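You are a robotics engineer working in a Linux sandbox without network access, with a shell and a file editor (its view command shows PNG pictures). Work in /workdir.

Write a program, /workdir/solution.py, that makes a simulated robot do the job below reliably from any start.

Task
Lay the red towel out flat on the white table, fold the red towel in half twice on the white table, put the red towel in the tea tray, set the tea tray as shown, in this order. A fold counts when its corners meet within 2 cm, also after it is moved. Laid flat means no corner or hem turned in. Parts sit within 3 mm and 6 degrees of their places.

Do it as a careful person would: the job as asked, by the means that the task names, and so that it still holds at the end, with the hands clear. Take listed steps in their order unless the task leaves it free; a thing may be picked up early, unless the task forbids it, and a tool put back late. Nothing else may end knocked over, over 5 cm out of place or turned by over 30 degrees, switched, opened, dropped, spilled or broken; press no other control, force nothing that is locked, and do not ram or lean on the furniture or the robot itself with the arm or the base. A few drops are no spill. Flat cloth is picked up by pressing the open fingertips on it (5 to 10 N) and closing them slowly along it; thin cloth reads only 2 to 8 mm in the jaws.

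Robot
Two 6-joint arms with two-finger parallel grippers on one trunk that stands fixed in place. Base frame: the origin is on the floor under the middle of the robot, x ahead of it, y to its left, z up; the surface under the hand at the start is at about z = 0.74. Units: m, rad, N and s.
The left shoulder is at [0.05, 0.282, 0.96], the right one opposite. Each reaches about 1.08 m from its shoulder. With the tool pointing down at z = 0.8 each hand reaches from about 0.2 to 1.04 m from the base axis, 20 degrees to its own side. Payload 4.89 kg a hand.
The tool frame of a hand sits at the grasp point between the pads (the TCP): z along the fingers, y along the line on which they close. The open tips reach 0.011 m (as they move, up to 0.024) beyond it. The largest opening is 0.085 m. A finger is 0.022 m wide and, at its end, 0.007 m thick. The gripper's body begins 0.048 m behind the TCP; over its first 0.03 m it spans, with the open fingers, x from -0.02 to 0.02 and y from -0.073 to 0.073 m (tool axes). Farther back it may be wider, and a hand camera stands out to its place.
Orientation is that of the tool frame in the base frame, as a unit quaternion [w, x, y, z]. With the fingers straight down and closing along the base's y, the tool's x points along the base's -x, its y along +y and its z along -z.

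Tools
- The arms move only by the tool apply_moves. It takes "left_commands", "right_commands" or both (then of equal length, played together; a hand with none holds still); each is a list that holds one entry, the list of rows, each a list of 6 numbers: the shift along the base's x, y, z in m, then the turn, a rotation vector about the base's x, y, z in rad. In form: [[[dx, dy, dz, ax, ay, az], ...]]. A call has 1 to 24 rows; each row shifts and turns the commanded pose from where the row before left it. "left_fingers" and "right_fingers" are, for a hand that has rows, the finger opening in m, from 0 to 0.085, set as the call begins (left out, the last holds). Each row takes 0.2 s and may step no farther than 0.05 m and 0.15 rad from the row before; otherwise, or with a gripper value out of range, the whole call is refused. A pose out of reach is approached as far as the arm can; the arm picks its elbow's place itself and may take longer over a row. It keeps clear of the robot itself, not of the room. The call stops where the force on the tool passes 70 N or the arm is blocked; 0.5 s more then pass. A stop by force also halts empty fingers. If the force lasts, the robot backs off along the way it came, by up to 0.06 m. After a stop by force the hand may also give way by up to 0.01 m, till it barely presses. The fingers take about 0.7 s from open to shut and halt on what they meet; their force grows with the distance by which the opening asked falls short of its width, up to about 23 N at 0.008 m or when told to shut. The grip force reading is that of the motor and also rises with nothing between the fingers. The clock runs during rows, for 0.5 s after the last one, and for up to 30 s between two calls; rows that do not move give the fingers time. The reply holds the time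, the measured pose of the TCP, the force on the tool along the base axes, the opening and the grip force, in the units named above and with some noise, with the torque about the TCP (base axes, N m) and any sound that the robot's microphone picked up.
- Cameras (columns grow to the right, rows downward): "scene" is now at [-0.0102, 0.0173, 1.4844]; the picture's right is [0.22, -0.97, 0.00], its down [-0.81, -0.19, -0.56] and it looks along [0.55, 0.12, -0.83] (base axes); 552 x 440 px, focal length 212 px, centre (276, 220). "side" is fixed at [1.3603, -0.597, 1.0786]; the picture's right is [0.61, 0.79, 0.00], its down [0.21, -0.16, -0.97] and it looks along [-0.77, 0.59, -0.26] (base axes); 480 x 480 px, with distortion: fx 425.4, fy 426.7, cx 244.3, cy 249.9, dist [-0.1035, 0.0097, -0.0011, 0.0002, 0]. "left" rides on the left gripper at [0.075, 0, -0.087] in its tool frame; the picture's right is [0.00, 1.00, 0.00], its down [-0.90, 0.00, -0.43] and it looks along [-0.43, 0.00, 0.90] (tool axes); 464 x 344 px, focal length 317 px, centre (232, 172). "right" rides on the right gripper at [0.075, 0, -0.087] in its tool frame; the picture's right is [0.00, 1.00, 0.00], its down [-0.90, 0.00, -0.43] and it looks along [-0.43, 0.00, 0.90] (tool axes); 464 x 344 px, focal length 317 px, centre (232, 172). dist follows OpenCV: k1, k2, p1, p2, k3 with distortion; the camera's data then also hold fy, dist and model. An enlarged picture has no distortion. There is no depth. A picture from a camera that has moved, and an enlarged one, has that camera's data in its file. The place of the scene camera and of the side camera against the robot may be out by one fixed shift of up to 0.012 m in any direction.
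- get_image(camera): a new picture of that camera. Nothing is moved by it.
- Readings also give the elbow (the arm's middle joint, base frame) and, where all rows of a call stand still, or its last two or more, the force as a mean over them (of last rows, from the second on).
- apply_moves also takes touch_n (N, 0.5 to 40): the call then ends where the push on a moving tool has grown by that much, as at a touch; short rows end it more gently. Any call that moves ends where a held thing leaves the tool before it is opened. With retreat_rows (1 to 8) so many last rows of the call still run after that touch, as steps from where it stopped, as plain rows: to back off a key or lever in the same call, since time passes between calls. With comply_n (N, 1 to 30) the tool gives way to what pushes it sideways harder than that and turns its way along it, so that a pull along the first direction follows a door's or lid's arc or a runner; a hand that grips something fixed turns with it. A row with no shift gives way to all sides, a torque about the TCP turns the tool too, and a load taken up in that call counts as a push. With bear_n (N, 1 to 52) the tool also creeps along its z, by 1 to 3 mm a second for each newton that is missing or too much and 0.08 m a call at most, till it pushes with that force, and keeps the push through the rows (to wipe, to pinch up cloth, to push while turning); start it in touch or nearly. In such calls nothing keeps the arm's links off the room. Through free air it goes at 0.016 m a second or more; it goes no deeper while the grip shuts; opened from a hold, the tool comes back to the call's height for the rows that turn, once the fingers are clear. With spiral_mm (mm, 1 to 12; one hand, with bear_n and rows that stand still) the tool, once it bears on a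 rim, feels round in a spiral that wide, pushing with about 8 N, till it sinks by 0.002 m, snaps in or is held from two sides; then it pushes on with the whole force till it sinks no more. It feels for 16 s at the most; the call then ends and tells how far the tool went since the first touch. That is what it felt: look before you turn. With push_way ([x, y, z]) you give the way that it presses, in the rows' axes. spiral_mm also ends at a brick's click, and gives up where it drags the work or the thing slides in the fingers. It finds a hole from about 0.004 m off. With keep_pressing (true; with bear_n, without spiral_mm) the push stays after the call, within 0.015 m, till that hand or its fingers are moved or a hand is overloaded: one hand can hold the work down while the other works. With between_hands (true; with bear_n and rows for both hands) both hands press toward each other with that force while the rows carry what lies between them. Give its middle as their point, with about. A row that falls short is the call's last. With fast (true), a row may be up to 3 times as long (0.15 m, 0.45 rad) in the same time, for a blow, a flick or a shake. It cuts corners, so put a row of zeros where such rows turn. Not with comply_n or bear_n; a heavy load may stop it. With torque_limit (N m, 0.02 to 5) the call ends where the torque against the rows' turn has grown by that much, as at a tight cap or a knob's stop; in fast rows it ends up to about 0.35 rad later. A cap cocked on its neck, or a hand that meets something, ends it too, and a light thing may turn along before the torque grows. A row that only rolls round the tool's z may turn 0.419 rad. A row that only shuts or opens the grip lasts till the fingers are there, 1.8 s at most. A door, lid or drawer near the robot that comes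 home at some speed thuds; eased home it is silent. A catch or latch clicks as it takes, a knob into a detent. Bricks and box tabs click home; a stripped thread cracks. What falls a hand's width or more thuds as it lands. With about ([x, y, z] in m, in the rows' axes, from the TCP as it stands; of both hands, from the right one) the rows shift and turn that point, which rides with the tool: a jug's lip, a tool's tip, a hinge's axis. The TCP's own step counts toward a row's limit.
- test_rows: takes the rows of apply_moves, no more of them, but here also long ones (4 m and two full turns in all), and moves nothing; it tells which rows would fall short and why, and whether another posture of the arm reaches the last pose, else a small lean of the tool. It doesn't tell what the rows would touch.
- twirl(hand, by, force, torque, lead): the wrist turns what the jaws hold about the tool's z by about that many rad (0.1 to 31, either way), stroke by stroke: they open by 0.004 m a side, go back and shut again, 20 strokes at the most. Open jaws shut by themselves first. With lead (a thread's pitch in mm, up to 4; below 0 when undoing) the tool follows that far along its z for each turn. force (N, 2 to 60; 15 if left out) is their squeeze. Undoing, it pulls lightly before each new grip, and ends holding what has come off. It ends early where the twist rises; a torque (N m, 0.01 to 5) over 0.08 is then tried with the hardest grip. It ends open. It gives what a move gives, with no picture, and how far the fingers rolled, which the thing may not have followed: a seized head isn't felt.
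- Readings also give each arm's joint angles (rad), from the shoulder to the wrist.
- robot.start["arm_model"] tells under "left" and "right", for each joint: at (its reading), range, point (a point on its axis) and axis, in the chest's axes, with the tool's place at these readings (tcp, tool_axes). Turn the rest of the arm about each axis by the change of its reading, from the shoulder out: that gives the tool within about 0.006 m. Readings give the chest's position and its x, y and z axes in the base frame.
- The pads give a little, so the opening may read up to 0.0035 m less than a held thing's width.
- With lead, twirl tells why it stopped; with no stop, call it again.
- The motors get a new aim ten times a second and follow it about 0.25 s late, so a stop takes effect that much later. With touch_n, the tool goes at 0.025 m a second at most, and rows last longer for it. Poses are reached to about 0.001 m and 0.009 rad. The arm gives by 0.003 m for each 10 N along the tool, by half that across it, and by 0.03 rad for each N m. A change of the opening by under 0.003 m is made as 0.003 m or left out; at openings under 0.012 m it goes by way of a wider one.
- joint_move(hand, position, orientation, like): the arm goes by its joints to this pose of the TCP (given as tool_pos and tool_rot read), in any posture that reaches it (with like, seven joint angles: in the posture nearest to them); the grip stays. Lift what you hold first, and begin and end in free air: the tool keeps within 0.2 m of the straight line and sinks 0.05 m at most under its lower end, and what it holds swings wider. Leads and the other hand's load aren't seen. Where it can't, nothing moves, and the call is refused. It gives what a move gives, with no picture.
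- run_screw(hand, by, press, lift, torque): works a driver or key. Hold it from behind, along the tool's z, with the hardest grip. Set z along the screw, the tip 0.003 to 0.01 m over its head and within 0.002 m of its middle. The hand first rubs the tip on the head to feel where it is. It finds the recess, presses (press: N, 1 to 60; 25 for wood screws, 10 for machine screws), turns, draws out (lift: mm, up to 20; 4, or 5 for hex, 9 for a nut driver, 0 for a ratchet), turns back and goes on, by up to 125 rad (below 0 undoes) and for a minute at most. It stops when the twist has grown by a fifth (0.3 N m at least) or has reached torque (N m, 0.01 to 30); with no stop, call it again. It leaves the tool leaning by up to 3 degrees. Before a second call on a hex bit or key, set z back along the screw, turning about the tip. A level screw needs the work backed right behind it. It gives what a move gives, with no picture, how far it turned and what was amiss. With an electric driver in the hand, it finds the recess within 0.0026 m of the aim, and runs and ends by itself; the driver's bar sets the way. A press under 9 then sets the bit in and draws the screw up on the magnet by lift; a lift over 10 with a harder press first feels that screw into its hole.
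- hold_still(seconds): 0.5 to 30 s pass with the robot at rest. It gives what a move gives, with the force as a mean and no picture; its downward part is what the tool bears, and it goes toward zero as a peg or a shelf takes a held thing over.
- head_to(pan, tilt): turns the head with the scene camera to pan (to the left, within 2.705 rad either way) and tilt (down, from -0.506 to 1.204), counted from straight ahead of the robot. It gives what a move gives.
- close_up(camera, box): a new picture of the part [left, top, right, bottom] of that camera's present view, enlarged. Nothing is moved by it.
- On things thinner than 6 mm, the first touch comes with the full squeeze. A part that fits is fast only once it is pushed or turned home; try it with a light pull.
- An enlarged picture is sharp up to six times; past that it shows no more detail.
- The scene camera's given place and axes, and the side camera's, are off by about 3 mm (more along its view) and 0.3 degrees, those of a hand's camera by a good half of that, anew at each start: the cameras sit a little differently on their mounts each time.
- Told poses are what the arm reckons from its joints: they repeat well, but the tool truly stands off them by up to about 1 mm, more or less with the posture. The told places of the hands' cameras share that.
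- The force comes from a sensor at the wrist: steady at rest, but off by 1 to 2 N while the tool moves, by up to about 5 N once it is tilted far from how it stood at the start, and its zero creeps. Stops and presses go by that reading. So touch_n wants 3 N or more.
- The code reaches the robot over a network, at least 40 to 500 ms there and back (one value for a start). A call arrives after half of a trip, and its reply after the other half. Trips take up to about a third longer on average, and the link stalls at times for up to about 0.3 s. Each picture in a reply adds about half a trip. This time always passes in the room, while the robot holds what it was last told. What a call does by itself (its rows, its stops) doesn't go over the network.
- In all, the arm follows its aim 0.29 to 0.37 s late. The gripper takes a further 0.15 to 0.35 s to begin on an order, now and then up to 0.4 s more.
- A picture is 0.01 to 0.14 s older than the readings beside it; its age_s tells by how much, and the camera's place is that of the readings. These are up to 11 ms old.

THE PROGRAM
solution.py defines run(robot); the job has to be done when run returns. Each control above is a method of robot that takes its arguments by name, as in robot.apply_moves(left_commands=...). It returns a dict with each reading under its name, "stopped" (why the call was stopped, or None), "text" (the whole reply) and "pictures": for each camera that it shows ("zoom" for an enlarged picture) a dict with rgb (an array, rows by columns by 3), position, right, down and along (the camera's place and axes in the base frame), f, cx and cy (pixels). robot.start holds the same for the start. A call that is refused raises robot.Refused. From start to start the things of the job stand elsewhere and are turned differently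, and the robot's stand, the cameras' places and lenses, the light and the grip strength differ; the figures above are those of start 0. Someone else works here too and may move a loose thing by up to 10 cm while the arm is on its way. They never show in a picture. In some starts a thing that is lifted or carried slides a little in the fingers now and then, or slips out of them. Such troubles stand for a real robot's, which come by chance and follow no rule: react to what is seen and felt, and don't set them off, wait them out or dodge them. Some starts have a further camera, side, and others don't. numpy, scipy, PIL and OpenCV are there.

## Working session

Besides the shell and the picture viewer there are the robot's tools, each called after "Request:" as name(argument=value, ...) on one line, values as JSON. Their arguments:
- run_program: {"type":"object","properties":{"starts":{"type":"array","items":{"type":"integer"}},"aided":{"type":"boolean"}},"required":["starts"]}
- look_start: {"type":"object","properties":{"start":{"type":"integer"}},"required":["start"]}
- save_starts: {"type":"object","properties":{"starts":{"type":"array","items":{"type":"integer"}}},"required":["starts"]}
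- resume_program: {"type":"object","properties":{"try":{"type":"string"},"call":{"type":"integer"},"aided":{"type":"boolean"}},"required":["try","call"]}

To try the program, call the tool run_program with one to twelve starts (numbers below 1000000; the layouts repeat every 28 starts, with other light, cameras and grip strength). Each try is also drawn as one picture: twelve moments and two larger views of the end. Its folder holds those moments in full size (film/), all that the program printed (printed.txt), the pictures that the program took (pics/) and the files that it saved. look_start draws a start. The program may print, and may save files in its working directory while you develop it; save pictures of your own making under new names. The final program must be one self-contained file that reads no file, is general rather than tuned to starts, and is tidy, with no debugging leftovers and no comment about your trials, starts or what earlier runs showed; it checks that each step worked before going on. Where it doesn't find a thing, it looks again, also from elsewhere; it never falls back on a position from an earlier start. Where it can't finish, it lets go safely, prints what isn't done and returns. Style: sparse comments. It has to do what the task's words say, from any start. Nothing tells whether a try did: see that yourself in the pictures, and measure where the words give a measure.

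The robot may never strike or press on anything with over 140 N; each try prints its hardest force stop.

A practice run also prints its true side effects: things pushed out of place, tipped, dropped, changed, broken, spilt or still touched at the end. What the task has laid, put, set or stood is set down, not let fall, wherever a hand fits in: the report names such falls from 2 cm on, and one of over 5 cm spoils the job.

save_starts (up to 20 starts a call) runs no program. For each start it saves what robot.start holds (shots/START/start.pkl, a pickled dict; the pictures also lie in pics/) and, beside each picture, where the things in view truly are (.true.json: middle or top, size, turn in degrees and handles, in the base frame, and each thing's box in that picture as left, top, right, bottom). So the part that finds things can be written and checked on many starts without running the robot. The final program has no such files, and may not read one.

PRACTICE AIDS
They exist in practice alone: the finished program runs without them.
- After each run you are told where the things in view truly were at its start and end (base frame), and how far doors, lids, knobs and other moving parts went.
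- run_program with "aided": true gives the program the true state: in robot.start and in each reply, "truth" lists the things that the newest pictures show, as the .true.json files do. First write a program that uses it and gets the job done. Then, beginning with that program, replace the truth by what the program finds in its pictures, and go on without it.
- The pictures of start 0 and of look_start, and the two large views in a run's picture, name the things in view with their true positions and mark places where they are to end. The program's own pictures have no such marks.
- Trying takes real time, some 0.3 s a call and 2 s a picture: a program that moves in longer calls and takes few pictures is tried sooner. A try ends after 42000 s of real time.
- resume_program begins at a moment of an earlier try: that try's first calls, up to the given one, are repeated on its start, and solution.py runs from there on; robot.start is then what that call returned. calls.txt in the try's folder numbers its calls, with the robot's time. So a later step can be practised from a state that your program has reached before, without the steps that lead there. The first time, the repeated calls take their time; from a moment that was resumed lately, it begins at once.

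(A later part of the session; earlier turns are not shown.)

```bash
cd /workdir && cat src/c_outline.py src/d_towel.py
```

```text
# ---------------------------------------------------------------- seeing the towel

LONG, SHORT = 0.455, 0.312
TOP = Grid((0.2, -0.5), (1.3, 0.5), 0.001)
# side: 1 or -1 as the long hem runs to the right or to the left of the way inward, 0 where that is not known
Corner = namedtuple("Corner", "at inward angle side", defaults=[0])


def redness(view):
    r, g, b = np.moveaxis(cv2.GaussianBlur(view.rgb, (0, 0), 0.6), 2, 0)
    return (r - g - 1.5 * abs(g - b)) / (r + 25) * (r > 45)


def closed(mask):
    return cv2.morphologyEx(mask.astype(np.uint8), cv2.MORPH_CLOSE, disc(8)) > 0


def largest(mask):
    labels, count = ndimage.label(mask)
    if not count:
        return mask
    return ndimage.binary_fill_holes(labels == np.bincount(labels[mask]).argmax())


def sides(frame):
    return np.linalg.norm(frame - np.roll(frame, -1, 0), axis=1)


def bisector(frame, k):
    """The way into a frame from one of its corners."""
    return unit(unit(frame[k - 1] - frame[k]) + unit(frame[(k + 1) % 4] - frame[k]))


def hem_way(corner, side):
    return heading(bearing(corner.inward) - side * np.pi / 4)


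class Shape:
    """A patch of the table's grid."""

    def __init__(self, mask, name):
        self.mask = largest(mask)
        self.area = self.mask.sum() * TOP.step ** 2
        if self.area < 0.003:
            raise Trouble(f"the {name} is not in sight")
        contours, _ = cv2.findContours(self.mask.astype(np.uint8), cv2.RETR_EXTERNAL,
                                       cv2.CHAIN_APPROX_NONE)
        self.cells = contours[0][:, 0, ::-1]
        self.rim = TOP.place(self.cells)
        self.middle = TOP.place(np.argwhere(self.mask).mean(0))

    def frame(self):
        """The corners of the straight-sided figure that fits the rim, from near right anticlockwise."""
        box = cv2.boxPoints(cv2.minAreaRect(self.rim.astype(np.float32))).astype(float)
        box = np.array(sorted(box, key=lambda p: bearing(p - box.mean(0))))
        lines = []
        for a, b in zip(box, np.roll(box, -1, 0)):
            way = unit(b - a)
            along, off = (self.rim - a) @ way / dist(a, b), (self.rim - a) @ left_of(way)
            side = self.rim[(abs(along - 0.5) < 0.42) & (off < 0.035)]
            if len(side) < 20:
                return box
            line = cv2.fitLine(side.astype(np.float32) * 500, cv2.DIST_HUBER, 0, 0.01, 0.001).ravel()
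            lines.append((left_of(line[:2]), left_of(line[:2]) @ line[2:] / 500))
        return np.array([np.linalg.solve([m, n], [p, q])
                         for (m, p), (n, q) in zip(lines[-1:] + lines, lines)], float)

    def dents(self, frame, skip=0.0):
        """For each corner of the frame, how far the cloth falls short of the frame's sides around it."""
        gap = cv2.distanceTransform((~self.mask).astype(np.uint8), cv2.DIST_L2, 5) * TOP.step
        return np.array([max(TOP.at(gap, np.linspace(at + skip * unit(to - at), (at + to) / 2, 80)).max()
                             for to in (frame[k - 1], frame[k - 3])) for k, at in enumerate(frame)])


class Outline(Shape):
    """The towel's shape on the table, each cell taken from the nearest view that sees it."""

    def __init__(self, views, z=CLOTH_Z):
        self.views = list(views)
        points = TOP.points(z)
        self.red = np.zeros(points.shape[:2], np.float32)
        hems = np.zeros_like(self.red)
        nearest = np.full(self.red.shape, np.inf)
        for view in self.views:
            image = np.maximum(redness(view), 0)
            thin = cv2.morphologyEx(image, cv2.MORPH_TOPHAT, disc(3))
            away = np.linalg.norm(points - view.origin, axis=2)
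            used = view.sees(points) & (away < nearest)
            self.red[used], hems[used] = view.sample(image, points)[used], view.sample(thin, points)[used]
            nearest[used] = away[used]
        self.seen = np.isfinite(nearest)
        solid = largest(closed(cv2.morphologyEx((self.red > 0.24).astype(np.uint8), cv2.MORPH_OPEN, disc(2))))
        near = cv2.dilate(solid.astype(np.uint8), disc(12)) > 0
        # The outer stripes are as white as the table; only a thin red hem bounds them.
        super().__init__(closed(near & ((self.red > 0.24) | (hems > 0.045))), "towel")

    def corners(self, radius=35, widest=2.3):
        """Points of the rim with little cloth around them."""
        kernel = disc(radius).astype(np.float32)
        share = cv2.filter2D(self.mask.astype(np.float32), -1, kernel / kernel.sum())
        angles = 2 * np.pi * share[tuple(self.cells.T)]
        offsets = np.argwhere(kernel) - radius
        found = []
        for k in np.argsort(angles):
            if angles[k] > widest:
                break
            if all(dist(self.rim[k], other.at) > 0.04 for other in found):
                around = tuple(np.clip(self.cells[k] + offsets, 0, np.array(self.mask.shape) - 1).T)
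                if self.seen[around].mean() > 0.8:
                    found.append(Corner(self.rim[k], unit(offsets[self.mask[around]].mean(0)), angles[k]))
        return found

    def contrast(self, points, way):
        """How strongly the colour changes around points, going the given way."""
        inner = cv2.erode(self.mask.astype(np.uint8), disc(4))
        slope = sum(part * ndimage.gaussian_filter(self.red, 1.5, order=order)
                    for part, order in zip(way, ((1, 0), (0, 1))))
        return TOP.at(cv2.blur((inner * slope) ** 2, (41, 41)), points)

    def along_stripes(self, points, way):
        """The share of points where the stripes run the given way."""
        ahead, aside = self.contrast(points, way), self.contrast(points, left_of(way))
        return float(np.mean((aside > 3.5 * ahead) & (TOP.at(self.mask, points) > 0.5)))

    def with_side(self, corner):
        """The corner with its long hem, along which the stripes run."""
        spot = [corner.at + 0.035 * corner.inward]
        return corner._replace(side=min((1, -1), key=lambda side: self.contrast(spot, hem_way(corner, side))[0]))


# ---------------------------------------------------------------- handling the towel

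Pinch = namedtuple("Pinch", "opening inset")
ALONG_HEM = Pinch(0.042, 0.037)
ALONG_DIAGONAL = Pinch(0.048, 0.062)  # well inside, since a sharply bent tip keeps its crease
TRAILING = SHORT - 0.04  # cloth that hangs from a held hem
NEAR, FAR = 0.68, 0.99  # the free stretch of the table along x, from the tea set to the end of reach
ROUNDS, PATIENCE = 30, 8  # in all, and of turning the towel over before it is opened out anew
STRAIGHT = 0.008  # most that a flat hem strays from its line
PARKED = pose((0.6, 0.27), 1.09)
HELD = 0.0014  # least opening with cloth in the jaws
# Height of the hand and its distance from the free end, as shares of the trailing length.
DRAPE = [(1.07, 0.0), (1.0, 0.0), (0.9, 0.2), (0.7, 0.48), (0.5, 0.69), (0.3, 0.85), (0.15, 0.93), (0.0, 1.0)]


def drape(end, way, length, drag):
    """Poses that lower hanging cloth so that its free end is trailed and never pushed."""
    return [shifted(end, -way * (length * (1 - out) + drag * up), length * up) for up, out in DRAPE]


def within_left_reach(corner):
    return dist(corner.at + 0.035 * corner.inward, (0.06, 0.42)) < 1.0


def table_edge(view):
    """The y of the table's right edge."""
    grid = Grid((0.66, -0.5), (0.95, 0.0), 0.002)
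    points = grid.points(TABLE_Z)
    rgb = view.sample(view.rgb, points)
    white = (rgb.max(2) - rgb.min(2) < 0.12 * rgb.max(2)) & (rgb.min(2) > 60) & view.sees(points)
    white = ndimage.binary_opening(white, np.ones((5, 3)))
    rows = white.any(1)
    if rows.mean() < 0.3:
        raise Trouble("the table is not in sight")
    return float(np.percentile(grid.y[white[rows].argmax(1)], 25))


class Towel:
    def __init__(self, arms):
        self.arms = arms
        self.edge = None  # y of the table's right edge
        self.mid = None  # y of the middle of the spread towel
        self.shunned = []  # places by which opening out was begun in vain

    def park_left(self):
        if dist(self.arms.pose("left")[:3], PARKED[:3]) > 0.02:
            self.arms.travel({"left": PARKED}, 0.9, fingers=OPEN)

    def is_free(self, at):
        """Whether a hand can come down there without meeting the tea set or missing the table."""
        return NEAR - 0.015 - 0.06 * (at[1] < self.edge + 0.3) < at[0] < 1.1 and 0 < at[1] - self.edge < 0.54

    def survey(self):
        """The towel's outline, with further looks from elsewhere while it is not on the free stretch."""
        views = []
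        for x, aside in ((0.65, 0.0), (0.36, -0.08), (0.8, 0.12)):
            y = aside + (-0.06 if self.mid is None else self.mid)
            self.arms.travel({"left": PARKED, "right": pose((x, y), 1.14, lean=(0.2, 0))},
                             0.95, fingers=OPEN, rest=1)
            views.append(self.arms.look("right"))
            try:
                if self.mid is None:
                    self.edge = table_edge(views[-1])
                    self.mid = self.edge + LONG / 2 + 0.022
                shape = Outline(views)
            except Trouble as trouble:
                print("Looking again:", trouble)
                continue
            if len(views) > 1 or shape.middle[0] > NEAR + 0.04:
                return shape
        raise Trouble("the towel is not in sight")

    def inspect(self, shape):
        """A sharper outline, each hand looking down on its own side."""
        spots = {}
        for hand in HANDS:
            y = self.mid + SIDE[hand] * 0.165
            spots[hand] = pose((min(shape.middle[0] - 0.02, 0.82), y), 1.02, -SIDE[hand] * np.pi / 2,
                               (0.2, SIDE[hand] * 0.1))
        self.arms.travel(spots, 0.9, fingers=OPEN, rest=1)
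        return Outline(shape.views + [self.arms.look(hand) for hand in HANDS])

    def touch_pose(self, hand, at, facing):
        """A pose with both fingertips level on the cloth, closing across the way it faces."""
        # The left wrist has to lean away from the leaflet that stands beside the table's free stretch.
        least = min(0.4, 3.5 * (at[1] - self.mid - 0.155) + 1.8 * max(0.0, at[0] - 0.9)) if hand == "left" else -1.0
        liked = np.array([0.0, max(0.0, least + 0.1)])
        options = []
        for swerve in (0, -0.2, 0.2, -0.45, 0.45, -0.8, 0.8):
            for flip in (0, -np.pi, np.pi, -2 * np.pi, 2 * np.pi):
                yaw = bearing(facing) + swerve + flip
                for lean in np.arange(-0.5, 0.51, 0.05):
                    p = pose(at, CLOTH_Z, yaw, lean * heading(yaw))
                    if p[5] > least:
                        options.append((dist(p[4:], liked) + 1.5 * abs(swerve) + 0.4 * abs(np.sin(flip / 2)), p))
        options = [p for _, p in sorted(options, key=lambda option: option[0]) if can_roll(hand, p)]
        if not options or not self.is_free(at):
            raise Trouble("there is no room for the hand at a corner")
        return next((p for p in options if in_reach(hand, p)), eased(hand, options[0]))

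    def pinch(self, spots, opening, newtons):
        """Pinch up the cloth at each spot; tells which hands hold some."""
        arms = self.arms
        short_by = 0.013 * (opening / OPEN) ** 2
        arms.move({hand: [shifted(p, z=0.04), shifted(p, z=0.003 - short_by)]
                   for hand, p in spots.items()}, speed=0.12, fingers=opening)
        arms.grip(spots, opening, 4, bear_n=newtons)
        arms.grip(spots, 0.0, 4, bear_n=newtons)
        arms.play({hand: [[0, 0, 0.012, 0, 0, 0]] * 2 for hand in spots})
        return [hand for hand in spots if arms.width(hand) > HELD + 0.0004]

    def take(self, corners, shape):
        """Take a corner in each of the given hands."""
        corners = dict(corners)
        opening, inset = ALONG_HEM if any(c.side for c in corners.values()) else ALONG_DIAGONAL

        def spots():
            return {hand: self.touch_pose(hand, c.at + inset * heading(bearing(c.inward) + 0.22 * c.side),
                                          hem_way(c, c.side)) for hand, c in corners.items()}

        for _ in range(3):
            self.arms.travel({hand: shifted(p, z=0.12) for hand, p in spots().items()},
                             0.88, fingers=OPEN, rest=1)
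            for hand, expected in corners.items():
                close = Outline(shape.views + [self.arms.look(hand)])
                near = [c._replace(side=expected.side) for c in close.corners(widest=3.0)
                        if dist(c.at, expected.at) < 0.05]
                if not near:
                    raise Trouble("a corner is not where it was")
                corners[hand] = min(near, key=lambda c: c.angle + 20 * dist(c.at, expected.at))
            for hand in self.pinch(spots(), opening, 8):
                del corners[hand]
            if not corners:
                return
            self.arms.grip(corners, opening, 2)
            opening, inset = opening + 0.006, inset + 0.004
        raise Trouble("a corner could not be pinched")

    def holding(self, hands):
        if any(self.arms.width(hand) < HELD for hand in hands):
            raise Trouble("the towel slipped out of the fingers")

    def carry(self, paths, speed=0.15, **options):
        self.arms.move(paths, speed, **options)
        self.holding(paths)

    def stretch(self, x, z, yaws, most):
        """Lift the towel in both hands and draw it taut; tells the gap between the hands."""
        arms = self.arms
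        gap = min(dist(arms.pose("left")[:3], arms.pose("right")[:3]), most) - 0.015
        left = self.mid + 0.2
        self.carry({"left": pose((x, left), z, yaws["left"], (0, 0.15)),
                    "right": pose((x, left - gap), z, yaws["right"])}, rest=2)
        taut = arms.feel("right", shifted(arms.pose("right"), (gap - most) * Y), 3.0)
        self.holding(HANDS)
        return dist(*(arms.pose(hand)[:2] for hand in HANDS)) - 0.006 * taut

    def trail(self, end, z, leans, way, drag):
        """Draw the held hem taut and trail the towel onto the table, the hem's middle ending at a place."""
        yaws = {hand: -SIDE[hand] * np.pi / 2 for hand in HANDS}
        gap = self.stretch(np.clip(end[0] - way * (TRAILING + drag), NEAR + 0.06, 0.88), CLOTH_Z + SHORT + 0.01,
                           yaws, LONG - 0.03)
        paths = {hand: drape(pose(end + SIDE[hand] * gap / 2 * Y, z, yaws[hand], lean), way * X, TRAILING, drag)
                 for hand, lean in zip(HANDS, leans)}
        self.carry({hand: path[0] for hand, path in paths.items()}, rest=3)
        self.carry(paths, 0.13)

    def lay_away(self, corners, shape):
        """Take a hem and carry it away, so that the opposite hem lands near and straight."""
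        self.take(corners, shape)
        self.trail((FAR, self.mid + 0.012), CLOTH_Z + 0.008, ((0.5, 0.4), (0.35, 0)), 1, FAR - NEAR + 0.015 - TRAILING)
        self.arms.grip(HANDS, 0.03, 3)
        self.arms.shift(HANDS, 0.02 * X, 0.07)

    def lay_toward(self, corners, shape):
        """Take the straight near hem, trail the towel out beyond it and wipe the pinches flat."""
        arms, opening = self.arms, ALONG_HEM.opening
        pull, back = opening / 2 + 0.015, 0.016
        self.take(corners, shape)
        self.trail((NEAR + 0.03 + pull - back, self.mid), CLOTH_Z + 0.017, ((0, 0.25), (0, 0)), -1, 0.08)
        arms.shift(HANDS, back * X, -0.014, speed=0.05)
        for part in (0.0, 0.6, 1.0):
            arms.grip(HANDS, part * opening, 3, bear_n=6)
        arms.play({hand: [[-pull / 4, 0.001 * SIDE[hand], 0, 0, 0, 0]] * 4 for hand in HANDS}, bear_n=4)
        arms.shift(HANDS, z=0.07)

    def left_view(self):
        self.arms.travel({"left": pose((0.77, self.mid + 0.14), 1.07, -np.pi / 2, (0.1, 0.08))},
                         0.9, fingers=OPEN, rest=1)
        return Outline([self.arms.look("left")])

    def best_hem(self, shape, corners, least=0.45):
        """Two corners with a long hem lying on top between them, the nearer hem if there are two."""
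        best, best_rank = None, -np.inf
        for left, right in permutations(corners, 2):
            length, way = dist(left.at, right.at), unit(left.at - right.at)
            if not 0.34 < length < LONG + 0.03 or way[1] < 0.5 or not within_left_reach(left):
                continue
            line = np.linspace(right.at, left.at, 21)[3:-2]
            for side in (1, -1):
                inward = -side * left_of(way)
                bare = np.mean(TOP.at(shape.mask, line - 0.04 * inward) < 0.5)
                score = min(shape.along_stripes(line + 0.035 * inward, way), bare + 0.45)
                score -= sum(0.25 * max(0.0, c.angle - 1.7) for c in (left, right)) + 1.5 * max(0, 0.43 - length)
                if score > least and score + 0.25 * side > best_rank:
                    best_rank = score + 0.25 * side
                    best = {"left": left._replace(side=side), "right": right._replace(side=-side)}
        return best

    def free_corners(self, shape, widest):
        return [c for c in shape.corners(widest=widest) if self.is_free(c.at + 0.035 * c.inward)]

    def draw_out(self, end, length, yaw, steps=None):
        """Let the towel hang from the right hand and trail it toward the table's edge."""
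        path = drape(pose(end, CLOTH_Z + 0.01, yaw), unit((-0.2, -1)), length, 0.12)[:steps]
        self.park_left()
        self.carry({"right": [shifted(self.arms.pose("right"), z=0.2), path[0]]}, 0.22, rest=3)
        self.carry({"right": path}, 0.18)

    def lay_diagonal(self, way, twist):
        """Draw two opposite corners apart and lay them down, the two loose ones trailing."""
        most = np.hypot(LONG, SHORT) - ALONG_HEM.inset - ALONG_DIAGONAL.inset
        yaws = {"left": -np.pi / 2, "right": np.pi / 2 + twist}
        gap = self.stretch(0.82 - 0.06 * way, CLOTH_Z + 0.28, yaws, most)
        end = np.array([0.85 + 0.12 * way, self.mid + 0.185])
        ends = {"left": pose(end, CLOTH_Z + 0.01, yaws["left"], (0.3, 0.35) if way > 0 else (0, 0.2)),
                "right": pose(end - gap * Y, CLOTH_Z + 0.02, yaws["right"])}
        self.carry({hand: drape(p, way * X, 0.24, 0.035) for hand, p in ends.items()})
        self.arms.grip(["left"], 0.05, 3)
        return end, gap > most - 0.012

    def open_out(self, shape):
        """From a heap: take a corner, then the one opposite, till a long hem lies bare."""
        arms = self.arms
        tips = self.free_corners(shape, 3.0)
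        if not tips:
            return self.fetch(shape)
        first = shape.with_side(min(tips, key=lambda c: c.angle - 6 * dist(c.at, shape.middle)
                                    + 12 * max(0, c.at[0] - 0.95, c.at[1] - 0.15, self.mid - 0.23 - c.at[1])
                                    + 3 * sum(dist(c.at, at) < 0.07 for at in self.shunned)))
        self.shunned.append(first.at)
        self.park_left()
        self.take({"right": first}, shape)
        twist = -first.side * np.pi / 4
        self.draw_out((0.7, self.mid - 0.45), 0.5, 0.8 + twist, 5)
        self.shunned.clear()
        shape, wrong, way = self.left_view(), None, -1
        for least in (0.2, 0.2, -0.3):
            held = arms.pose("right")[:2]
            tips = [c for c in self.free_corners(shape, 2.7) if c.at[1] > held[1] + 0.15 and within_left_reach(c)]
            if not tips:
                break
            self.take({"left": max(tips, key=lambda c: dist(c.at, held) - 0.04 * c.angle
                                   - 0.1 * (wrong is not None and dist(c.at, wrong) < 0.08))}, shape)
            laid, opposite = self.lay_diagonal(way, twist)
            wrong, way = (None, -way) if opposite else (laid, -1)
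            shape = self.left_view()
            in_hand = Corner(arms.pose("right")[:2] - 0.03 * Y, Y, 0.0)
            hem = self.best_hem(shape, [c for c in self.free_corners(shape, 2.6)
                                        if dist(c.at, in_hand.at) > 0.12] + [in_hand], least if opposite else 0.45)
            if hem:
                if hem["right"].at is in_hand.at:
                    del hem["right"]
                else:
                    arms.grip(["right"], 0.05, 3)
                return self.lay_away(hem, shape)
        self.shunned.append(np.array([0.73, self.edge + 0.04]))
        self.draw_out(self.shunned[-1], 0.33, 0.8 + twist)
        arms.grip(["right"], 0.05, 3)

    def fetch(self, shape):
        """Bring the towel back to the free stretch, held anywhere."""
        arms = self.arms
        depth = cv2.distanceTransform(shape.mask.astype(np.uint8), cv2.DIST_L2, 5)
        depth *= (TOP.y > self.edge + 0.02) & ((TOP.y < self.edge + 0.25) | (TOP.x[:, None] > NEAR))
        if not depth.any():
            raise Trouble("the towel is out of reach")
        spot = eased("right", pose(TOP.place(np.unravel_index(depth.argmax(), depth.shape)), CLOTH_Z))
        arms.travel({"right": shifted(spot, z=0.1)}, 0.9, fingers=0.06)
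        arms.feel("right", shifted(spot, z=-0.01), 6)
        for opening in (0.06, 0.0):
            arms.grip(["right"], opening, 4, bear_n=8)
        self.carry({"right": [shifted(spot, z=0.4), pose((0.8, self.mid - 0.05), CLOTH_Z + 0.4)]})
        self.let_go()

    def is_flat(self, shape):
        frame = shape.frame()
        lack = np.tile([SHORT, LONG], 2) - sides(frame)
        return lack[0::2].max() < 0.011 and lack[1::2].max() < 0.015 and shape.dents(frame).max() < STRAIGHT

    def near_hem_is_straight(self, shape):
        frame = shape.frame()
        return shape.dents(frame)[[0, 3]].max() < STRAIGHT and sides(frame)[3] > LONG - 0.018

    def hooked(self, shape, among):
        """The corners where just the tip is turned in."""
        frame = shape.frame()
        return [k for k in among if STRAIGHT <= shape.dents(frame)[k] < 0.026
                and shape.dents(frame, 0.045)[k] < STRAIGHT and self.is_free(frame[k] + 0.04 * bisector(frame, k))]

    def iron(self, shape, k):
        """Hold the towel down with one hand and sweep the other's fingertips out over a corner."""
        arms, frame = self.arms, shape.frame()
        holder, wiper = HANDS if k < 2 else HANDS[::-1]
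        inward, inset = bisector(frame, k), 2 * shape.dents(frame)[k] + 0.02
        lean = (0.5 * (k == 2), 0.4 * (wiper == "left"))
        spots = {holder: pose(frame.mean(0) + 0.05 * SIDE[holder] * Y, CLOTH_Z + 0.006, -SIDE[holder] * np.pi / 2),
                 wiper: shifted(eased(wiper, pose(frame[k] - 0.012 * inward, CLOTH_Z + 0.006, -SIDE[wiper] * np.pi / 2, lean)),
                                (inset + 0.012) * inward)}
        arms.travel({hand: shifted(p, z=0.03) for hand, p in spots.items()}, 0.86, fingers=0.0)
        arms.move(spots, 0.08)
        arms.grip(HANDS, 0.0, 6, bear_n=5)
        arms.play({wiper: [[0, 0, 0.0022, 0, 0, 0]] + [[*(-inward * (inset + 0.012) / 8), 0, 0, 0, 0]] * 8})
        arms.shift(HANDS, z=0.07)

    def let_go(self):
        """Bring whatever cloth is held down to the table and open the hands."""
        arms = self.arms
        hands = [hand for hand in HANDS if HELD < arms.width(hand) < 0.016]
        for hand in set(HANDS) - set(hands):
            arms.travel({hand: pose((0.6, 0.27 * SIDE[hand]), 1.09)}, 0.95, fingers=OPEN)
        if not hands:
            return
        gap = min(dist(*(arms.pose(hand)[:2] for hand in HANDS)), 0.4) if len(hands) == 2 else 0.0
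        paths = {}
        for hand in hands:
            here = arms.pose(hand)
            end = pose((NEAR + 0.06, self.mid + SIDE[hand] * gap / 2), CLOTH_Z + 0.015, here[3],
                       (0, 0.25 * (hand == "left")))
            paths[hand] = [shifted(here, z=max(0.03, 1.0 - here[2]))] + drape(end, -X, 0.2, 0.0)
        arms.move(paths, 0.18)
        arms.grip(hands, 0.05, 3)

    def lay_flat(self, folded=False):
        """Turn the towel over by its near hem till that hem lands straight, then lay it out by that hem."""
        patience, laid, hooks = 0 if folded else PATIENCE, None, []
        for _ in range(ROUNDS):
            try:
                shape = self.survey()
                covered = shape.area / (LONG * SHORT)
                if covered > 0.75:
                    shape = self.inspect(shape)
                    if self.is_flat(shape):
                        return shape
                trailed = {"away": (0, 3), "toward": range(4)}.get(laid, ())
                hooks = self.hooked(shape, trailed) if covered > 0.75 and not hooks else []
                for k in hooks:
                    self.iron(shape, k)
                if hooks:
                    continue
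                hem = patience > 0 and self.best_hem(shape, self.free_corners(shape, 2.6))
                patience = patience - 1 - 10 * max(0.0, 0.75 - covered) if hem else PATIENCE
                ready = laid == "away" and covered > 0.75 and self.near_hem_is_straight(shape)
                laid = "toward" if hem and ready and hem["left"].side > 0 else "away"
                if not hem:
                    self.open_out(shape)
                elif laid == "toward":
                    self.lay_toward(hem, shape)
                else:
                    self.lay_away(hem, shape)
            except Trouble as trouble:
                print("Trying again:", trouble)
                patience, laid = patience - 2, None
                self.let_go()
        raise Trouble("the towel does not lie flat")
```

```bash
cd /workdir && cat src/e_fold.py src/g_run.py
```

```text
# ---------------------------------------------------------------- folding

JUT = 0.022  # how far the folded towel is pushed over the table's edge
CREASE = 0.042  # opening for pinching up the first crease
HEMWARD = 0.025  # the strip's end is held nearer to its loose hems, which sag more than its crease


def ends(frame):
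    """The middles of a frame's right and left sides."""
    return (frame[0] + frame[1]) / 2, (frame[2] + frame[3]) / 2


class Folder(Towel):
    def close_view(self, at, height=0.44):
        """The outline of the folded towel, from straight above."""
        self.arms.travel({"left": PARKED, "right": viewpoint("right", at, height)}, 0.9, fingers=OPEN, rest=1)
        return Outline([self.arms.look("right")], CLOTH_Z + 0.002)

    def fold_lengthwise(self, shape):
        """Pinch up both ends of the long middle line, and lay the two halves down as one."""
        arms = self.arms
        right, left = ends(shape.frame())
        half = dist(left, right) / 2 - 0.022

        def bar(middle, z, angle=np.pi / 2, tilt=0.0):
            return {hand: pose(middle + SIDE[hand] * half * heading(angle), z, angle - np.pi * (hand == "right"),
                               (tilt, 0.35 * (hand == "left"))) for hand in HANDS}

        def carry(steps, **options):
            self.carry({hand: [step[hand] for step in steps] for hand in HANDS}, 0.12, **options)

        spots = bar((left + right) / 2, CLOTH_Z, bearing(left - right))
        arms.travel({hand: shifted(p, z=0.1) for hand, p in spots.items()}, 0.88, fingers=CREASE)
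        if len(self.pinch(spots, CREASE, 8)) < 2:
            raise Trouble("the crease could not be pinched")
        length = (SHORT - CREASE) / 2
        end = np.array([NEAR + 0.045 + CREASE / 2, self.mid])
        path = drape(pose(end, CLOTH_Z + 0.013), -X, length, 0.06)
        top = CLOTH_Z + length + 0.03
        carry([{hand: shifted(p, z=top - CLOTH_Z) for hand, p in spots.items()}, bar(path[0][:2], top, tilt=0.3)], rest=4)
        carry([bar(p[:2], p[2], tilt=tilt) for p, tilt in zip(path, np.linspace(0.3, 0.5, len(path)))])
        arms.grip(HANDS, 0.02, 3)
        arms.shift(HANDS, -0.035 * X, 0.05, speed=0.1)
        return self.inspect(self.close_view(end + 0.5 * length * X))

    def push(self, start, by):
        """Press on the folded towel with open fingers and move it along the table."""
        arms = self.arms
        arms.travel({"left": PARKED, "right": shifted(start, z=0.02)}, 0.86, fingers=OPEN)
        arms.feel("right", shifted(start, z=-0.012), 3)
        arms.grip(["right"], OPEN, 3, bear_n=4)
        count = int(np.linalg.norm(by) / 0.008) + 1
        arms.play({"right": [[*(by / count), 0, 0, 0, 0]] * count}, bear_n=4)
        arms.shift(["right"], z=0.08)

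    def slide_out(self, shape, length):
        """Slide the towel till its right end juts over the table's edge."""
        for _ in range(4):
            right, left = ends(shape.frame())
            by = (self.edge - JUT + length - left[1]) * Y
            if abs(by[1]) < 0.004:
                return shape
            spot = pose((right[0], self.edge + 0.035 - min(by[1], 0.0)), CLOTH_Z - 0.008, np.pi / 2)
            self.push(spot, by)
            shape = self.close_view(shape.middle + by)
        raise Trouble("the towel does not slide to the table's edge")

    def back_off(self):
        """Let go of the jutting end and bring the hand up."""
        here = self.arms.pose("right")
        self.arms.grip(["right"], 0.05, 3)
        self.arms.move({"right": [shifted(here, -0.06 * Y), pose(here[:2] - 0.1 * Y, 0.9, 0.0, (0, 0.8))]})

    def take_end(self, shape, length, aside=0.0):
        """Take the right end by its faces; tells where the fingertips are, and the place across from them."""
        arms = self.arms
        for _ in range(3):
            shape = self.slide_out(shape, length)
            right, left = ends(shape.frame() + aside * X)
            way = unit(left - right)
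            at = right + way * (self.edge - 0.003 - right[1]) / way[1]
            yaw = bearing(way) - np.pi / 2
            jaws = pose(at, TABLE_Z + 0.003, yaw, 1.4 * way)
            arms.move({"right": [pose(at - 0.1 * way, 0.9, yaw, 0.8 * way), shifted(jaws, -0.08 * way)]}, fingers=0.07)
            arms.move({"right": jaws}, 0.08)
            arms.grip(["right"], 0.0, 5)
            if arms.width("right") > HELD:
                return at, left
            self.back_off()
            shape = self.close_view(shape.middle)
        raise Trouble("the towel's end could not be taken")

    def left_end(self, near):
        """The middle of the strip's left end and the way it points, as the left hand sees them."""
        self.arms.move({"left": viewpoint("left", near, 0.3, -0.8)}, rest=1)
        mask = Outline([self.arms.look("left")], CLOTH_Z + 0.002).mask
        frame = Shape(mask & (TOP.y > TOP.y[mask.any(0)].max() - 0.11), "towel").frame()
        return ends(frame)[1], unit(left_of(frame[2] - frame[3]) + ends(frame)[1] - ends(frame)[0])

    def fold_crosswise(self, shape):
        """Take the strip's right end, draw the strip to the edge and lay that end on the other."""
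        arms = self.arms
        length = dist(*ends(shape.frame()))
        at, end = self.take_end(shape, length, HEMWARD)
        clamped, way = length - dist(at, end), unit(end - at)
        end = end - way * (end[1] - self.edge - length / 2 - 0.035)

        def over(back, up, lean):
            return pose(end - back * way, CLOTH_Z + up, bearing(way) - np.pi / 2, lean * way)

        free, half, last = length - clamped, length / 2, clamped + 0.006
        self.carry({"right": [over(free, 0.02, 1.35), over(free - 0.04, 0.07, 0.9), over(free - 0.12, 0.14, 0.4)]}, 0.1)
        end, way = self.left_end(end)
        end = end + HEMWARD * X
        self.park_left()
        self.carry({"right": [over(half, half - clamped - 0.01, -0.1), over(0.15, 0.12, -0.6),
                              over(last + 0.04, 0.06, -0.8), over(last, 0.035, -0.8)]}, 0.1)
        self.carry({"right": over(last, 0.012, -0.8)}, 0.06)
        arms.grip(["right"], 0.022, 3)
        arms.shift(["right"], 0.05 * way, 0.055, speed=0.08)
        return self.close_view(end - way * half / 2)

    def hang(self, shape):
        """Take the folded towel by its fold and lift it till it hangs; tells where it lay along x."""
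        x = self.take_end(shape, LONG / 2)[0][0]
        self.carry({"right": [pose((x, self.edge + out), TABLE_Z + up, 0.0, (0, lean)) for out, up, lean in
                              ((0.0, 0.03, 1.3), (0.03, 0.1, 1.0), (0.09, 0.17, 0.5), (0.14, 0.26, 0.0))]}, 0.12)
        return x

    def settle(self, shape):
        """Let tucked corners fall out by hanging the folded towel, and lay it back."""
        x = self.hang(shape)
        path = drape(pose((x, self.edge - 0.003), CLOTH_Z + 0.003), -Y, LONG / 2 - JUT, 0.1)
        self.carry({"right": shifted(path[0], z=0.025)}, rest=4)
        self.carry({"right": [p + pose((0, 0), 0, lean=tilt * Y)
                              for p, tilt in zip(path, np.linspace(0.0, 1.4, len(path)))]}, 0.1)
        self.back_off()
        return self.close_view(np.array([x, self.edge + LONG / 4 - JUT]))

    def put_in(self, shape, middle, angle, floor):
        """Lay the folded towel in the tray, whose long way is at an angle."""
        arms = self.arms
        self.hang(shape)
        length, way = LONG / 2 - JUT, heading(angle)
        top = floor + length + 0.05
        path = drape(pose(middle + (LONG / 4 - JUT) * way, floor + 0.014, angle + np.pi / 2), way, length, 0.07)
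        self.carry({"right": shifted(path[0], z=top - path[0][2])}, 0.15, rest=4)
        self.carry({"right": [p + pose((0, 0), 0, lean=-tilt * way)
                              for p, tilt in zip(path, np.linspace(0.0, 0.7, len(path)))]}, 0.1)
        arms.grip(["right"], 0.022, 3)
        arms.shift(["right"], 0.05 * way, 0.055, speed=0.08)

    def is_folded(self, shape, length, slack=0.016):
        """Whether the layers lie so truly on each other that the outline has the size of one."""
        frame = shape.frame()
        more = sides(frame)
        more = np.roll(more, int(more[0] > more[1])) - np.tile((SHORT / 2, length), 2)
        return -0.02 < more.min() and more.max() < slack and shape.dents(frame).max() < slack

    def fold_twice(self, shape):
        shape = self.fold_lengthwise(shape)
        if not self.is_folded(shape, LONG, 0.014):
            raise Trouble("the corners of the first fold do not meet")
        shape = self.fold_crosswise(shape)
        for _ in range(2):
            if not self.is_folded(shape, LONG / 2, 0.05):
                break
            shape = self.settle(shape)
            if self.is_folded(shape, LONG / 2):
                return shape
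        raise Trouble("the corners of the second fold do not meet")


# ---------------------------------------------------------------- the job

STEPS = ["lay the towel flat", "fold it twice", "put it in the tray", "set the tray"]


def stow_towel(towel, tea, done):
    """Flatten, fold and put in the towel, starting over where a step fails."""
    for attempt in range(5):
        done.clear()
        shape = towel.lay_flat(folded=attempt > 0)
        try:
            done.append(STEPS[0])
            shape = towel.fold_twice(shape)
            done.append(STEPS[1])
            tea.take_stock()
            bay, way = tea.on_tray(TOWEL_BAY), wrap(2 * tea.angle) / 2
            towel.put_in(towel.close_view(shape.middle), bay + 0.008 * heading(way), way, TRAY_FLOOR + 0.002)
            shape = towel.close_view(bay)
            if not towel.is_folded(shape, LONG / 2, 0.02):
                raise Trouble("the towel did not stay folded")
            if beyond_tray(shape.rim - tea.middle, tea.angle).max() > 0:
                raise Trouble("the towel is not inside the tray")
            done.append(STEPS[2])
            return
        except Trouble as trouble:
            print("Starting over:", trouble)
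            towel.let_go()
    raise Trouble("the towel does not stay folded")


def run(robot):
    arms, done = Arms(robot), []
    towel = Folder(arms)
    try:
        towel.survey()
        tea = TeaSet(arms, towel.edge)
        stow_towel(towel, tea, done)
        tea.set_tray()
        done.append(STEPS[3])
    except Trouble as trouble:
        print("Stopped:", trouble)
    print("Not done: " + ", ".join(STEPS[len(done):]) if len(done) < len(STEPS) else "Done.")
```

```bash
cd /workdir && cat src/f_tea.py
```

```text
# ---------------------------------------------------------------- seeing the tea set

TRAY, TRAY_FLOOR, TRAY_TOP = 0.29, TABLE_Z + 0.004, TABLE_Z + 0.024
# circle: height and radius of its plainest edge; hold: the fingertips' height on it; seated: its foot's z in place
Kind = namedtuple("Kind", "name circle radius tall hold seated")
Thing = namedtuple("Thing", "kind at")
HOLDER = Kind("glass holder", (0.028, 0.0227), 0.024, 0.03, 0.010, TRAY_FLOOR)
GLASS = Kind("tea glass", (0.079, 0.024), 0.025, 0.08, 0.05, TRAY_FLOOR + 0.005)
SHAKER = Kind("sugar shaker", (0.047, 0.025), 0.028, 0.064, 0.019, TRAY_FLOOR)
FALLEN = Kind("fallen glass", None, 0.045, 0.05, 0.008, None)
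RING = Kind("ring", (0.008, 0.027), 0.029, 0.01, None, TRAY_FLOOR)
WIDE_RING = RING._replace(circle=(0.008, 0.031))
COUNT = {HOLDER: 3, GLASS: 3, SHAKER: 1}
RINGS = np.array([[-0.105, 0.101], [-0.04, 0.101], [0.025, 0.101], [0.099, 0.101]])  # from the tray's middle
TOWEL_BAY = np.array([0.0, -0.043])


def stencil(size, grid):
    """Offsets from the middle cell of a patch of the grid."""
    reach = int(size / grid.step)
    return np.moveaxis(np.mgrid[-reach:reach + 1, -reach:reach + 1], 0, -1) * grid.step


def likeness(views, kind, grid, base):
    """For each cell, how well the edges in the views run along the circle of a thing standing there."""
    height, radius = kind.circle
    points = grid.points(base + height)
    edges, count = 0.0, 0.0
    for view in views:
        image = np.sqrt(view.sample(view.rgb, points) + 20)
        gx, gy = (ndimage.gaussian_filter(image, (0.8, 0.8, 0), order=o) for o in ((1, 0, 0), (0, 1, 0)))
        sees = ndimage.binary_erosion(view.sees(points), iterations=3)
        edges = edges + sees * ((gx + 1j * gy) ** 2).sum(2) / ((gx ** 2 + gy ** 2).sum(2) + 0.015)
        count = count + sees
    offsets = stencil(radius + 0.004, grid) @ [1, 1j]
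    ring = np.exp(-((abs(offsets) - radius) / grid.step) ** 2)
    kernel = ring / ring.sum() * np.exp(-2j * np.angle(offsets))
    return signal.fftconvolve(edges / np.maximum(count, min(2, len(views))), kernel, "same").real


def peak(score, grid):
    """The place and the value of a score's summit."""
    top = np.array(np.unravel_index(score.argmax(), score.shape))
    low = np.maximum(top - 3, 0)
    patch = score[low[0]:top[0] + 4, low[1]:top[1] + 4]
    return grid.place(low + ndimage.center_of_mass(np.maximum(patch - score.max() + 0.15, 0))), float(score.max())


def golden(r, g, b):
    return (g - b > 0.28 * (r + 20)) & (g > 0.6 * r)


def teal(r, g, b):
    return np.minimum(g, b) > 1.3 * r + 6


def crimson(r, g, b):
    return (r > 1.4 * np.maximum(g, b) + 8) & (g < 1.3 * b + 10)


def pale_blue(r, g, b):
    return (np.minimum(g, b) > 1.02 * r + 1) & (g < 1.3 * r)


def share(views, grid, z, colour):
    """For each cell, the share of the views that see it in a colour."""
    points = grid.points(z)
    sees = [view.sees(points) for view in views]
    hits = [seen & colour(*np.moveaxis(view.sample(view.rgb, points), 2, 0)) for view, seen in zip(views, sees)]
    return (np.sum(hits, 0) / np.maximum(np.sum(sees, 0), 1)).astype(np.float32)


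def beyond_tray(offsets, angle):
    """How far outside the tray's rim places lie, given from its middle."""
    return abs(offsets @ turn(z=angle)[:2, :2]).max(-1) - TRAY / 2


def find_tray(views, grid):
    """The middle of the golden square and the bearing of one of its sides."""
    gold = share(views, grid, TRAY_TOP - 0.003, golden)

    def fit(angle):
        out = beyond_tray(stencil(0.75 * TRAY, grid), angle)
        band = -np.sign(out) * (abs(out) < 0.008)
        return *peak(signal.fftconvolve(gold, 2 * band / abs(band).sum(), "same"), grid), angle

    angle = max(map(fit, np.linspace(-0.8, 0.8, 33)), key=lambda f: f[1])[2]
    middle, score, angle = max(map(fit, angle + np.linspace(-0.04, 0.04, 9)), key=lambda f: f[1])
    if score < 0.25:
        raise Trouble("the tray is not in sight")
    return middle, angle


def find_things(views, grid, middle, angle):
    cells = grid.points(0)[..., :2]
    on_tray = beyond_tray(cells - middle, angle) < 0
    scores = {kind: np.where(on_tray, likeness(views, kind, grid, kind.seated), likeness(views, kind, grid, TABLE_Z))
              for kind in (GLASS, SHAKER, HOLDER)}
    scores[SHAKER] += np.minimum(cv2.blur(share(views, grid, TABLE_Z + 0.03, teal), (61, 61)), 0.05) * 6 - 0.25
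    scores[HOLDER] -= 0.5 * cv2.blur(share(views, grid, TABLE_Z + 0.03, golden), (31, 31))
    things = []
    for kind, score in scores.items():
        for _ in range(COUNT[kind]):
            for other in things:
                score[np.linalg.norm(cells - other.at, axis=2) < 0.04] = 0
            if score.max() > 0.52:
                things.append(Thing(kind, peak(score, grid)[0]))
    return things


def find_fallen(views, grid):
    """The red band of a glass that lies on its side and the bearing of its rim, if there is one."""
    band, body, rim = (share(views, grid, TABLE_Z + 0.035, colour) for colour in (crimson, pale_blue, golden))

    def fit(angle):
        along, across = np.moveaxis(stencil(0.06, grid) @ turn(z=angle)[:2, :2], 2, 0)

        def mean(image, middle, half):
            part = (abs(across) < 0.014) & (abs(along + middle) < half)
            return np.maximum(signal.fftconvolve(image, part / part.sum(), "same"), 0)

        score = np.cbrt(mean(band, 0, 0.003) * mean(body, -0.026, 0.018) * mean(body, 0.015, 0.007))
        return *peak(score * (0.8 + 0.2 * mean(rim, 0.029, 0.003)), grid), angle

    at, score, angle = max(map(fit, np.arange(-np.pi, np.pi, 0.1)), key=lambda f: f[1])
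    return (at, angle) if score > 0.4 else None


# ---------------------------------------------------------------- setting the tray

Job = namedtuple("Job", "kind ring seat")
JOBS = [Job(HOLDER, k, RING) for k in range(3)] + [Job(GLASS, k, HOLDER) for k in range(3)] + [Job(SHAKER, 3, WIDE_RING)]
OVER_ALL = TABLE_Z + 0.11


def off_line(point, a, b):
    along = np.clip((point - a) @ (b - a) / max(dist(a, b) ** 2, 1e-9), 0, 1)
    return dist(point, a + along * (b - a))


class TeaSet:
    """The right hand's work at the tray."""

    def __init__(self, arms, edge):
        self.arms, self.edge = arms, edge
        self.middle = self.angle = None
        self.things, self.fallen = [], None
        self.bias = np.zeros(2)  # of the hand camera, at yaw 0
        self.done = []

    def on_tray(self, offset, angle=None):
        return self.middle + turn(z=self.angle if angle is None else angle)[:2, :2] @ offset

    def floor(self, at):
        return TRAY_FLOOR if beyond_tray(at - self.middle, self.angle) < 0 else TABLE_Z

    def in_place(self, job):
        """Whether the last survey shows the part at its ring; a glass hides its holder."""
        return any(dist(t.at, self.on_tray(RINGS[job.ring])) < 0.012 for t in self.things
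                   if t.kind == job.kind or (t.kind, job.kind) == (GLASS, HOLDER))

    def survey(self, aside=0.0):
        """Find the tray and the parts in views along the parts' row and over the tray."""
        arms, views = self.arms, []
        arms.travel({"left": pose((0.85, 0.3), 1.1, lean=(0.3, 0))}, 0.9, fingers=OPEN)
        row = [(x + aside, 0.45, 0.99 + abs(aside)) for x in np.linspace(0.66, 0.3, 5)]
        for x, y, z in row + [(x, 0.3, 1.03) for x in ((0.38, 0.56, 0.7) if aside else (0.38,))]:
            arms.travel({"right": pose((x, self.edge + y), z, -1.35, (0, 0.12))}, 0.95, fingers=OPEN, rest=1)
            views.append(arms.look("right"))
        coarse = Grid((0.15, self.edge - 0.05), (0.85, self.edge + 0.58), 0.002)
        self.middle, angle = find_tray(views, coarse)
        self.fallen = find_fallen(views, coarse)
        grid = Grid((0.2, self.edge), (0.8, self.edge + 0.58), 0.001)
        angles = wrap(angle + np.arange(4) * np.pi / 2)
        if self.angle is None:
            rings = ndimage.maximum_filter(likeness(views, RING, grid, TRAY_FLOOR), 21)
            self.angle = max(angles, key=lambda a: grid.at(rings, [self.on_tray(r, a) for r in RINGS[:3]]).sum())
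        self.angle = min(angles, key=lambda a: abs(wrap(a - self.angle)))
        self.things = [t for t in find_things(views, grid, self.middle, self.angle)
                       if not self.fallen or dist(t.at, self.fallen[0]) > 0.035]
        self.done = [job for job in self.done if self.in_place(job)]

    def take_stock(self):
        """Survey, and again from elsewhere while something is missing."""
        for aside in (0.0, 0.045, -0.02):
            try:
                self.survey(aside)
            except Trouble as trouble:
                print("Looking again:", trouble)
                continue
            if self.fallen or len(self.things) + sum(job.kind == GLASS for job in self.done) >= len(JOBS):
                return
        if self.middle is None:
            raise Trouble("the tray is not in sight")

    def sight(self, kind, at, base, yaw):
        """The exact middle of a thing that is under the hand."""
        grid = Grid(at - 0.06, at + 0.06, 0.001)
        score = likeness([self.arms.look("right")], kind, grid, base)
        found, score = peak(score * (np.linalg.norm(grid.points(0)[..., :2] - at, axis=2) < 0.024), grid)
        if score < 0.42:
            raise Trouble(f"the {kind.name} is not where it was")
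        return found - turn(z=yaw)[:2, :2] @ self.bias

    def pinpoint(self, kind, at, base, yaw):
        for _ in range(2):
            self.arms.travel({"right": pose(at, max(OVER_ALL, base + kind.tall + 0.055), yaw)}, OVER_ALL,
                             fingers=OPEN, rest=2)
            at, before = self.sight(kind, at, base, yaw), at
            if dist(at, before) < 0.012:
                break
        return at

    def calibrate(self):
        """Find the hand camera's error from two opposite looks at one ring."""
        back, front = (self.pinpoint(RING, self.on_tray(RINGS[2]), TRAY_FLOOR, yaw) for yaw in (np.pi, 0.0))
        if dist(back, front) > 0.016:
            raise Trouble("two looks at a ring disagree")
        self.bias += (front - back) / 2

    def roomy_yaw(self, kind, at, base):
        """The yaw at which the fingers around a part keep clearest of its neighbours."""

        def room(yaw):
            least = 0.012
            for other in self.things:
                rise = TABLE_Z + other.kind.tall + 0.005 - base - kind.hold
                if rise > 0 and dist(other.at, at) > 0.02:
                    hand = np.interp(rise, (0.02, 0.045, 0.07), (0.012, 0.018, 0.022)), \
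                        kind.radius + np.interp(rise, (0.02, 0.045, 0.07), (0.018, 0.036, 0.046))
                    beyond = abs((other.at - at) @ turn(z=yaw)[:2, :2]) - hand
                    least = min(least, np.linalg.norm(np.maximum(beyond, 0)) - other.kind.radius)
            return least - 0.002 * abs(yaw - 0.2 * (at[0] < 0.3))

        return max(np.arange(-0.6, 2.6, 0.1), key=room)

    def carry_height(self, kind, start, via, goal):
        """The least height of a part's foot on a way between two places."""
        height = TRAY_TOP + 0.02
        for other in self.things:
            gap = min(off_line(other.at, start, via), off_line(other.at, via, goal)) - other.kind.radius
            top = TABLE_Z + other.kind.tall + 0.008
            if dist(other.at, start) > 0.02 and gap < 0.08:
                height = max(height, top + 0.008 if gap < kind.radius + 0.012 else top - kind.hold - 0.01)
        return height

    def holding(self, kind):
        least, most = (0.028, 0.052) if kind is FALLEN else (2 * kind.radius - 0.008, 2 * kind.radius + 0.004)
        if not least < self.arms.width("right") < most:
            raise Trouble(f"the {kind.name} is not in the fingers")

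    def close_on(self, kind, grasp):
        arms = self.arms
        if arms.feel("right", grasp, 5):
            if arms.pose("right")[2] > grasp[2] + 0.012:
                raise Trouble(f"the fingers met something at the {kind.name}")
            arms.shift(["right"], z=0.002)
        arms.grip(["right"], 0.0, 4)
        self.holding(kind)

    def pick(self, part):
        arms, kind, base = self.arms, part.kind, self.floor(part.at)
        if any(dist(part.at, self.on_tray(ring)) < 0.012 for ring in RINGS):
            base = kind.seated
        yaw = self.roomy_yaw(kind, part.at, base)
        at = self.pinpoint(kind, part.at, base, yaw)
        arms.move({"right": pose(at, OVER_ALL - 0.018, yaw)}, 0.15, fingers=2 * kind.radius + 0.014)
        low = pose(at, base + kind.tall + 0.012, yaw)
        if arms.pose("right")[2] > low[2] + 0.005 and arms.feel("right", low, 5):
            raise Trouble(f"the fingers met something over the {kind.name}")
        if dist(self.sight(kind, at, base, yaw), at) > 0.005:
            raise Trouble(f"the {kind.name} has moved")
        self.close_on(kind, pose(at, base + kind.hold, yaw))
        self.things = [t for t in self.things if t is not part]
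        return at

    def set_down(self, kind, at, base, rim, yaw):
        """Lower the held part past a rim till it stands; tells whether it got down to its base."""
        arms = self.arms

        def lack():
            return arms.pose("right")[2] - kind.hold - base

        arms.move({"right": pose(at, rim + kind.hold + 0.012, yaw)}, 0.1, rest=1)
        self.holding(kind)
        arms.feel("right", pose(at, base + kind.hold - 0.012, yaw), 4, 0.012)
        if lack() > 0.004 and rim > base:
            arms.grip(["right"], None, 4, bear_n=8, spiral_mm=4)
        return lack() < max(0.004, (rim - base) / 2)

    def open_hand(self):
        arms = self.arms
        arms.grip(["right"], min(arms.width("right") + 0.011, OPEN), 3)
        arms.move({"right": shifted(arms.pose("right"), z=0.03)}, 0.08)

    def release(self, kind, at):
        self.open_hand()
        self.things.append(Thing(kind, at))
        return self.things[-1]

    def carry(self, kind, start, goal, yaw):
        """Bring the held part over a place, going round tall things rather than over them."""
        here = self.arms.pose("right")
        vias = [(start + goal) / 2] + [np.array([goal[0], y]) for y in np.linspace(goal[1], start[1], 5)[1:]]
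        via = min(vias, key=lambda via: self.carry_height(kind, start, via, goal))
        z = self.carry_height(kind, start, via, goal) + kind.hold
        self.arms.move({"right": [pose(here, z, here[3]), pose(via, z, (here[3] + yaw) / 2), pose(goal, z, yaw)]}, 0.12)
        self.holding(kind)

    def take_fallen(self, at, angle):
        """Grip a lying glass at its waist; tells whether its rim is on the camera's side."""
        arms = self.arms
        pan = arm_span("right", pose(at, OVER_ALL))[1]

        def facing(rim_side):
            return pan + np.clip(wrap(angle + np.pi * rim_side - pan), -2.85, 2.85)

        rim_side = at[1] - 0.11 * np.sin(facing(True)) < self.edge + 0.54
        for z in (OVER_ALL + 0.02, OVER_ALL - 0.015):
            arms.travel({"right": pose(at, z, facing(rim_side))}, z, fingers=OPEN, rest=2)
            found = find_fallen([arms.look("right")], Grid(at - 0.1, at + 0.1, 0.002))
            if not found:
                raise Trouble("the fallen glass is not where it was")
            at, angle = found
        waist = at - 0.012 * heading(angle)
        arms.move({"right": pose(waist, OVER_ALL - 0.02, facing(rim_side))}, 0.1, fingers=0.058)
        self.close_on(FALLEN, pose(waist, self.floor(waist) + FALLEN.hold, facing(rim_side)))
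        return rim_side

    def stand_up(self):
        """Carry the fallen glass to the table's edge and stand it there with the hand level."""
        arms = self.arms
        spot = np.array([max(0.7, self.middle[0] + 0.28), self.edge + 0.065])
        if not self.take_fallen(*self.fallen):
            self.carry(FALLEN, arms.pose("right")[:2], spot + 0.1 * Y, np.pi)
            self.set_down(FALLEN, spot + 0.1 * Y, TABLE_Z, TABLE_Z, np.pi)
            self.open_hand()
            self.take_fallen(spot + 0.1 * Y, np.pi)
        self.carry(FALLEN, arms.pose("right")[:2], spot, -np.pi / 2)
        level = pose(spot, TABLE_Z + 0.036, -np.pi / 2, (0, 1.52))
        arms.move({"right": [pose(spot, TABLE_Z + 0.07, -np.pi / 2, (0, 0.6)), shifted(level, z=0.025)]}, 0.1, rest=2)
        self.holding(FALLEN)
        arms.feel("right", shifted(level, z=-0.012), 3, 0.012)
        arms.grip(["right"], 0.07, 4)
        arms.move({"right": [shifted(level, -0.07 * Y), pose(spot - 0.07 * Y, 0.92, -np.pi / 2, (0, 0.7)),
                             pose(spot, 0.92, -np.pi / 2)]}, 0.12)
        self.things.append(Thing(GLASS, spot - 0.014 * Y))

    def set_aside(self, kind, start):
        """Stand the held part on a free patch of the table."""
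        spots = [np.array([x, self.edge + 0.42]) for x in np.arange(0.3, 0.7, 0.02)]
        spot = max(spots, key=lambda at: min([0.1, beyond_tray(at - self.middle, self.angle) + 0.04]
                                             + [dist(at, t.at) for t in self.things]) - 0.01 * dist(at, start))
        yaw = self.roomy_yaw(kind, spot, TABLE_Z)
        self.carry(kind, start, spot, yaw)
        self.set_down(kind, spot, TABLE_Z, TABLE_Z, yaw)
        return self.release(kind, spot)

    def bring(self, job):
        kind, seat = job.kind, self.on_tray(RINGS[job.ring])
        taken = [self.on_tray(RINGS[other.ring]) for other in self.done if other.kind == kind]
        free = [t for t in self.things if t.kind == kind and all(dist(t.at, at) > 0.02 for at in taken)]
        if not free:
            raise Trouble(f"no {kind.name} is in sight")
        part = min(free, key=lambda t: dist(t.at, seat) + 2 * abs(t.at[1] - seat[1]))
        if dist(part.at, seat) < 0.05:
            part = self.set_aside(kind, self.pick(part))
        yaw = wrap(2 * self.angle) / 2
        seat = self.pinpoint(job.seat, seat, TRAY_FLOOR, yaw)
        for allowed in (0.0018, 0.0025, 0.003):
            self.carry(kind, self.pick(part), seat, yaw)
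            if not self.set_down(kind, seat, kind.seated, TRAY_FLOOR + job.seat.tall, yaw):
                self.set_aside(kind, seat)
                raise Trouble(f"the {kind.name} did not go into its place")
            part = self.release(kind, seat)
            miss = self.pinpoint(kind, seat, kind.seated, yaw) - seat
            if np.linalg.norm(miss) < 0.003:
                self.bias[1] += 0.5 * miss @ left_of(heading(yaw))
            if np.linalg.norm(miss) < allowed:
                return
        raise Trouble(f"the {kind.name} is off its place")

    def set_tray(self):
        """Bring the parts that are not in place, till a survey shows them all there."""
        for _ in range(8):
            self.take_stock()
            if len(self.done) == len(JOBS):
                return
            try:
                if not self.bias.any():
                    self.calibrate()
                if self.fallen:
                    self.stand_up()
                for job in JOBS:
                    if job not in self.done:
                        self.bring(job)
                        self.done.append(job)
            except Trouble as trouble:
                print("Trying again:", trouble)
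                self.open_hand()
        raise Trouble("these are not in place: " + ", ".join(job.kind.name for job in JOBS if job not in self.done))
```

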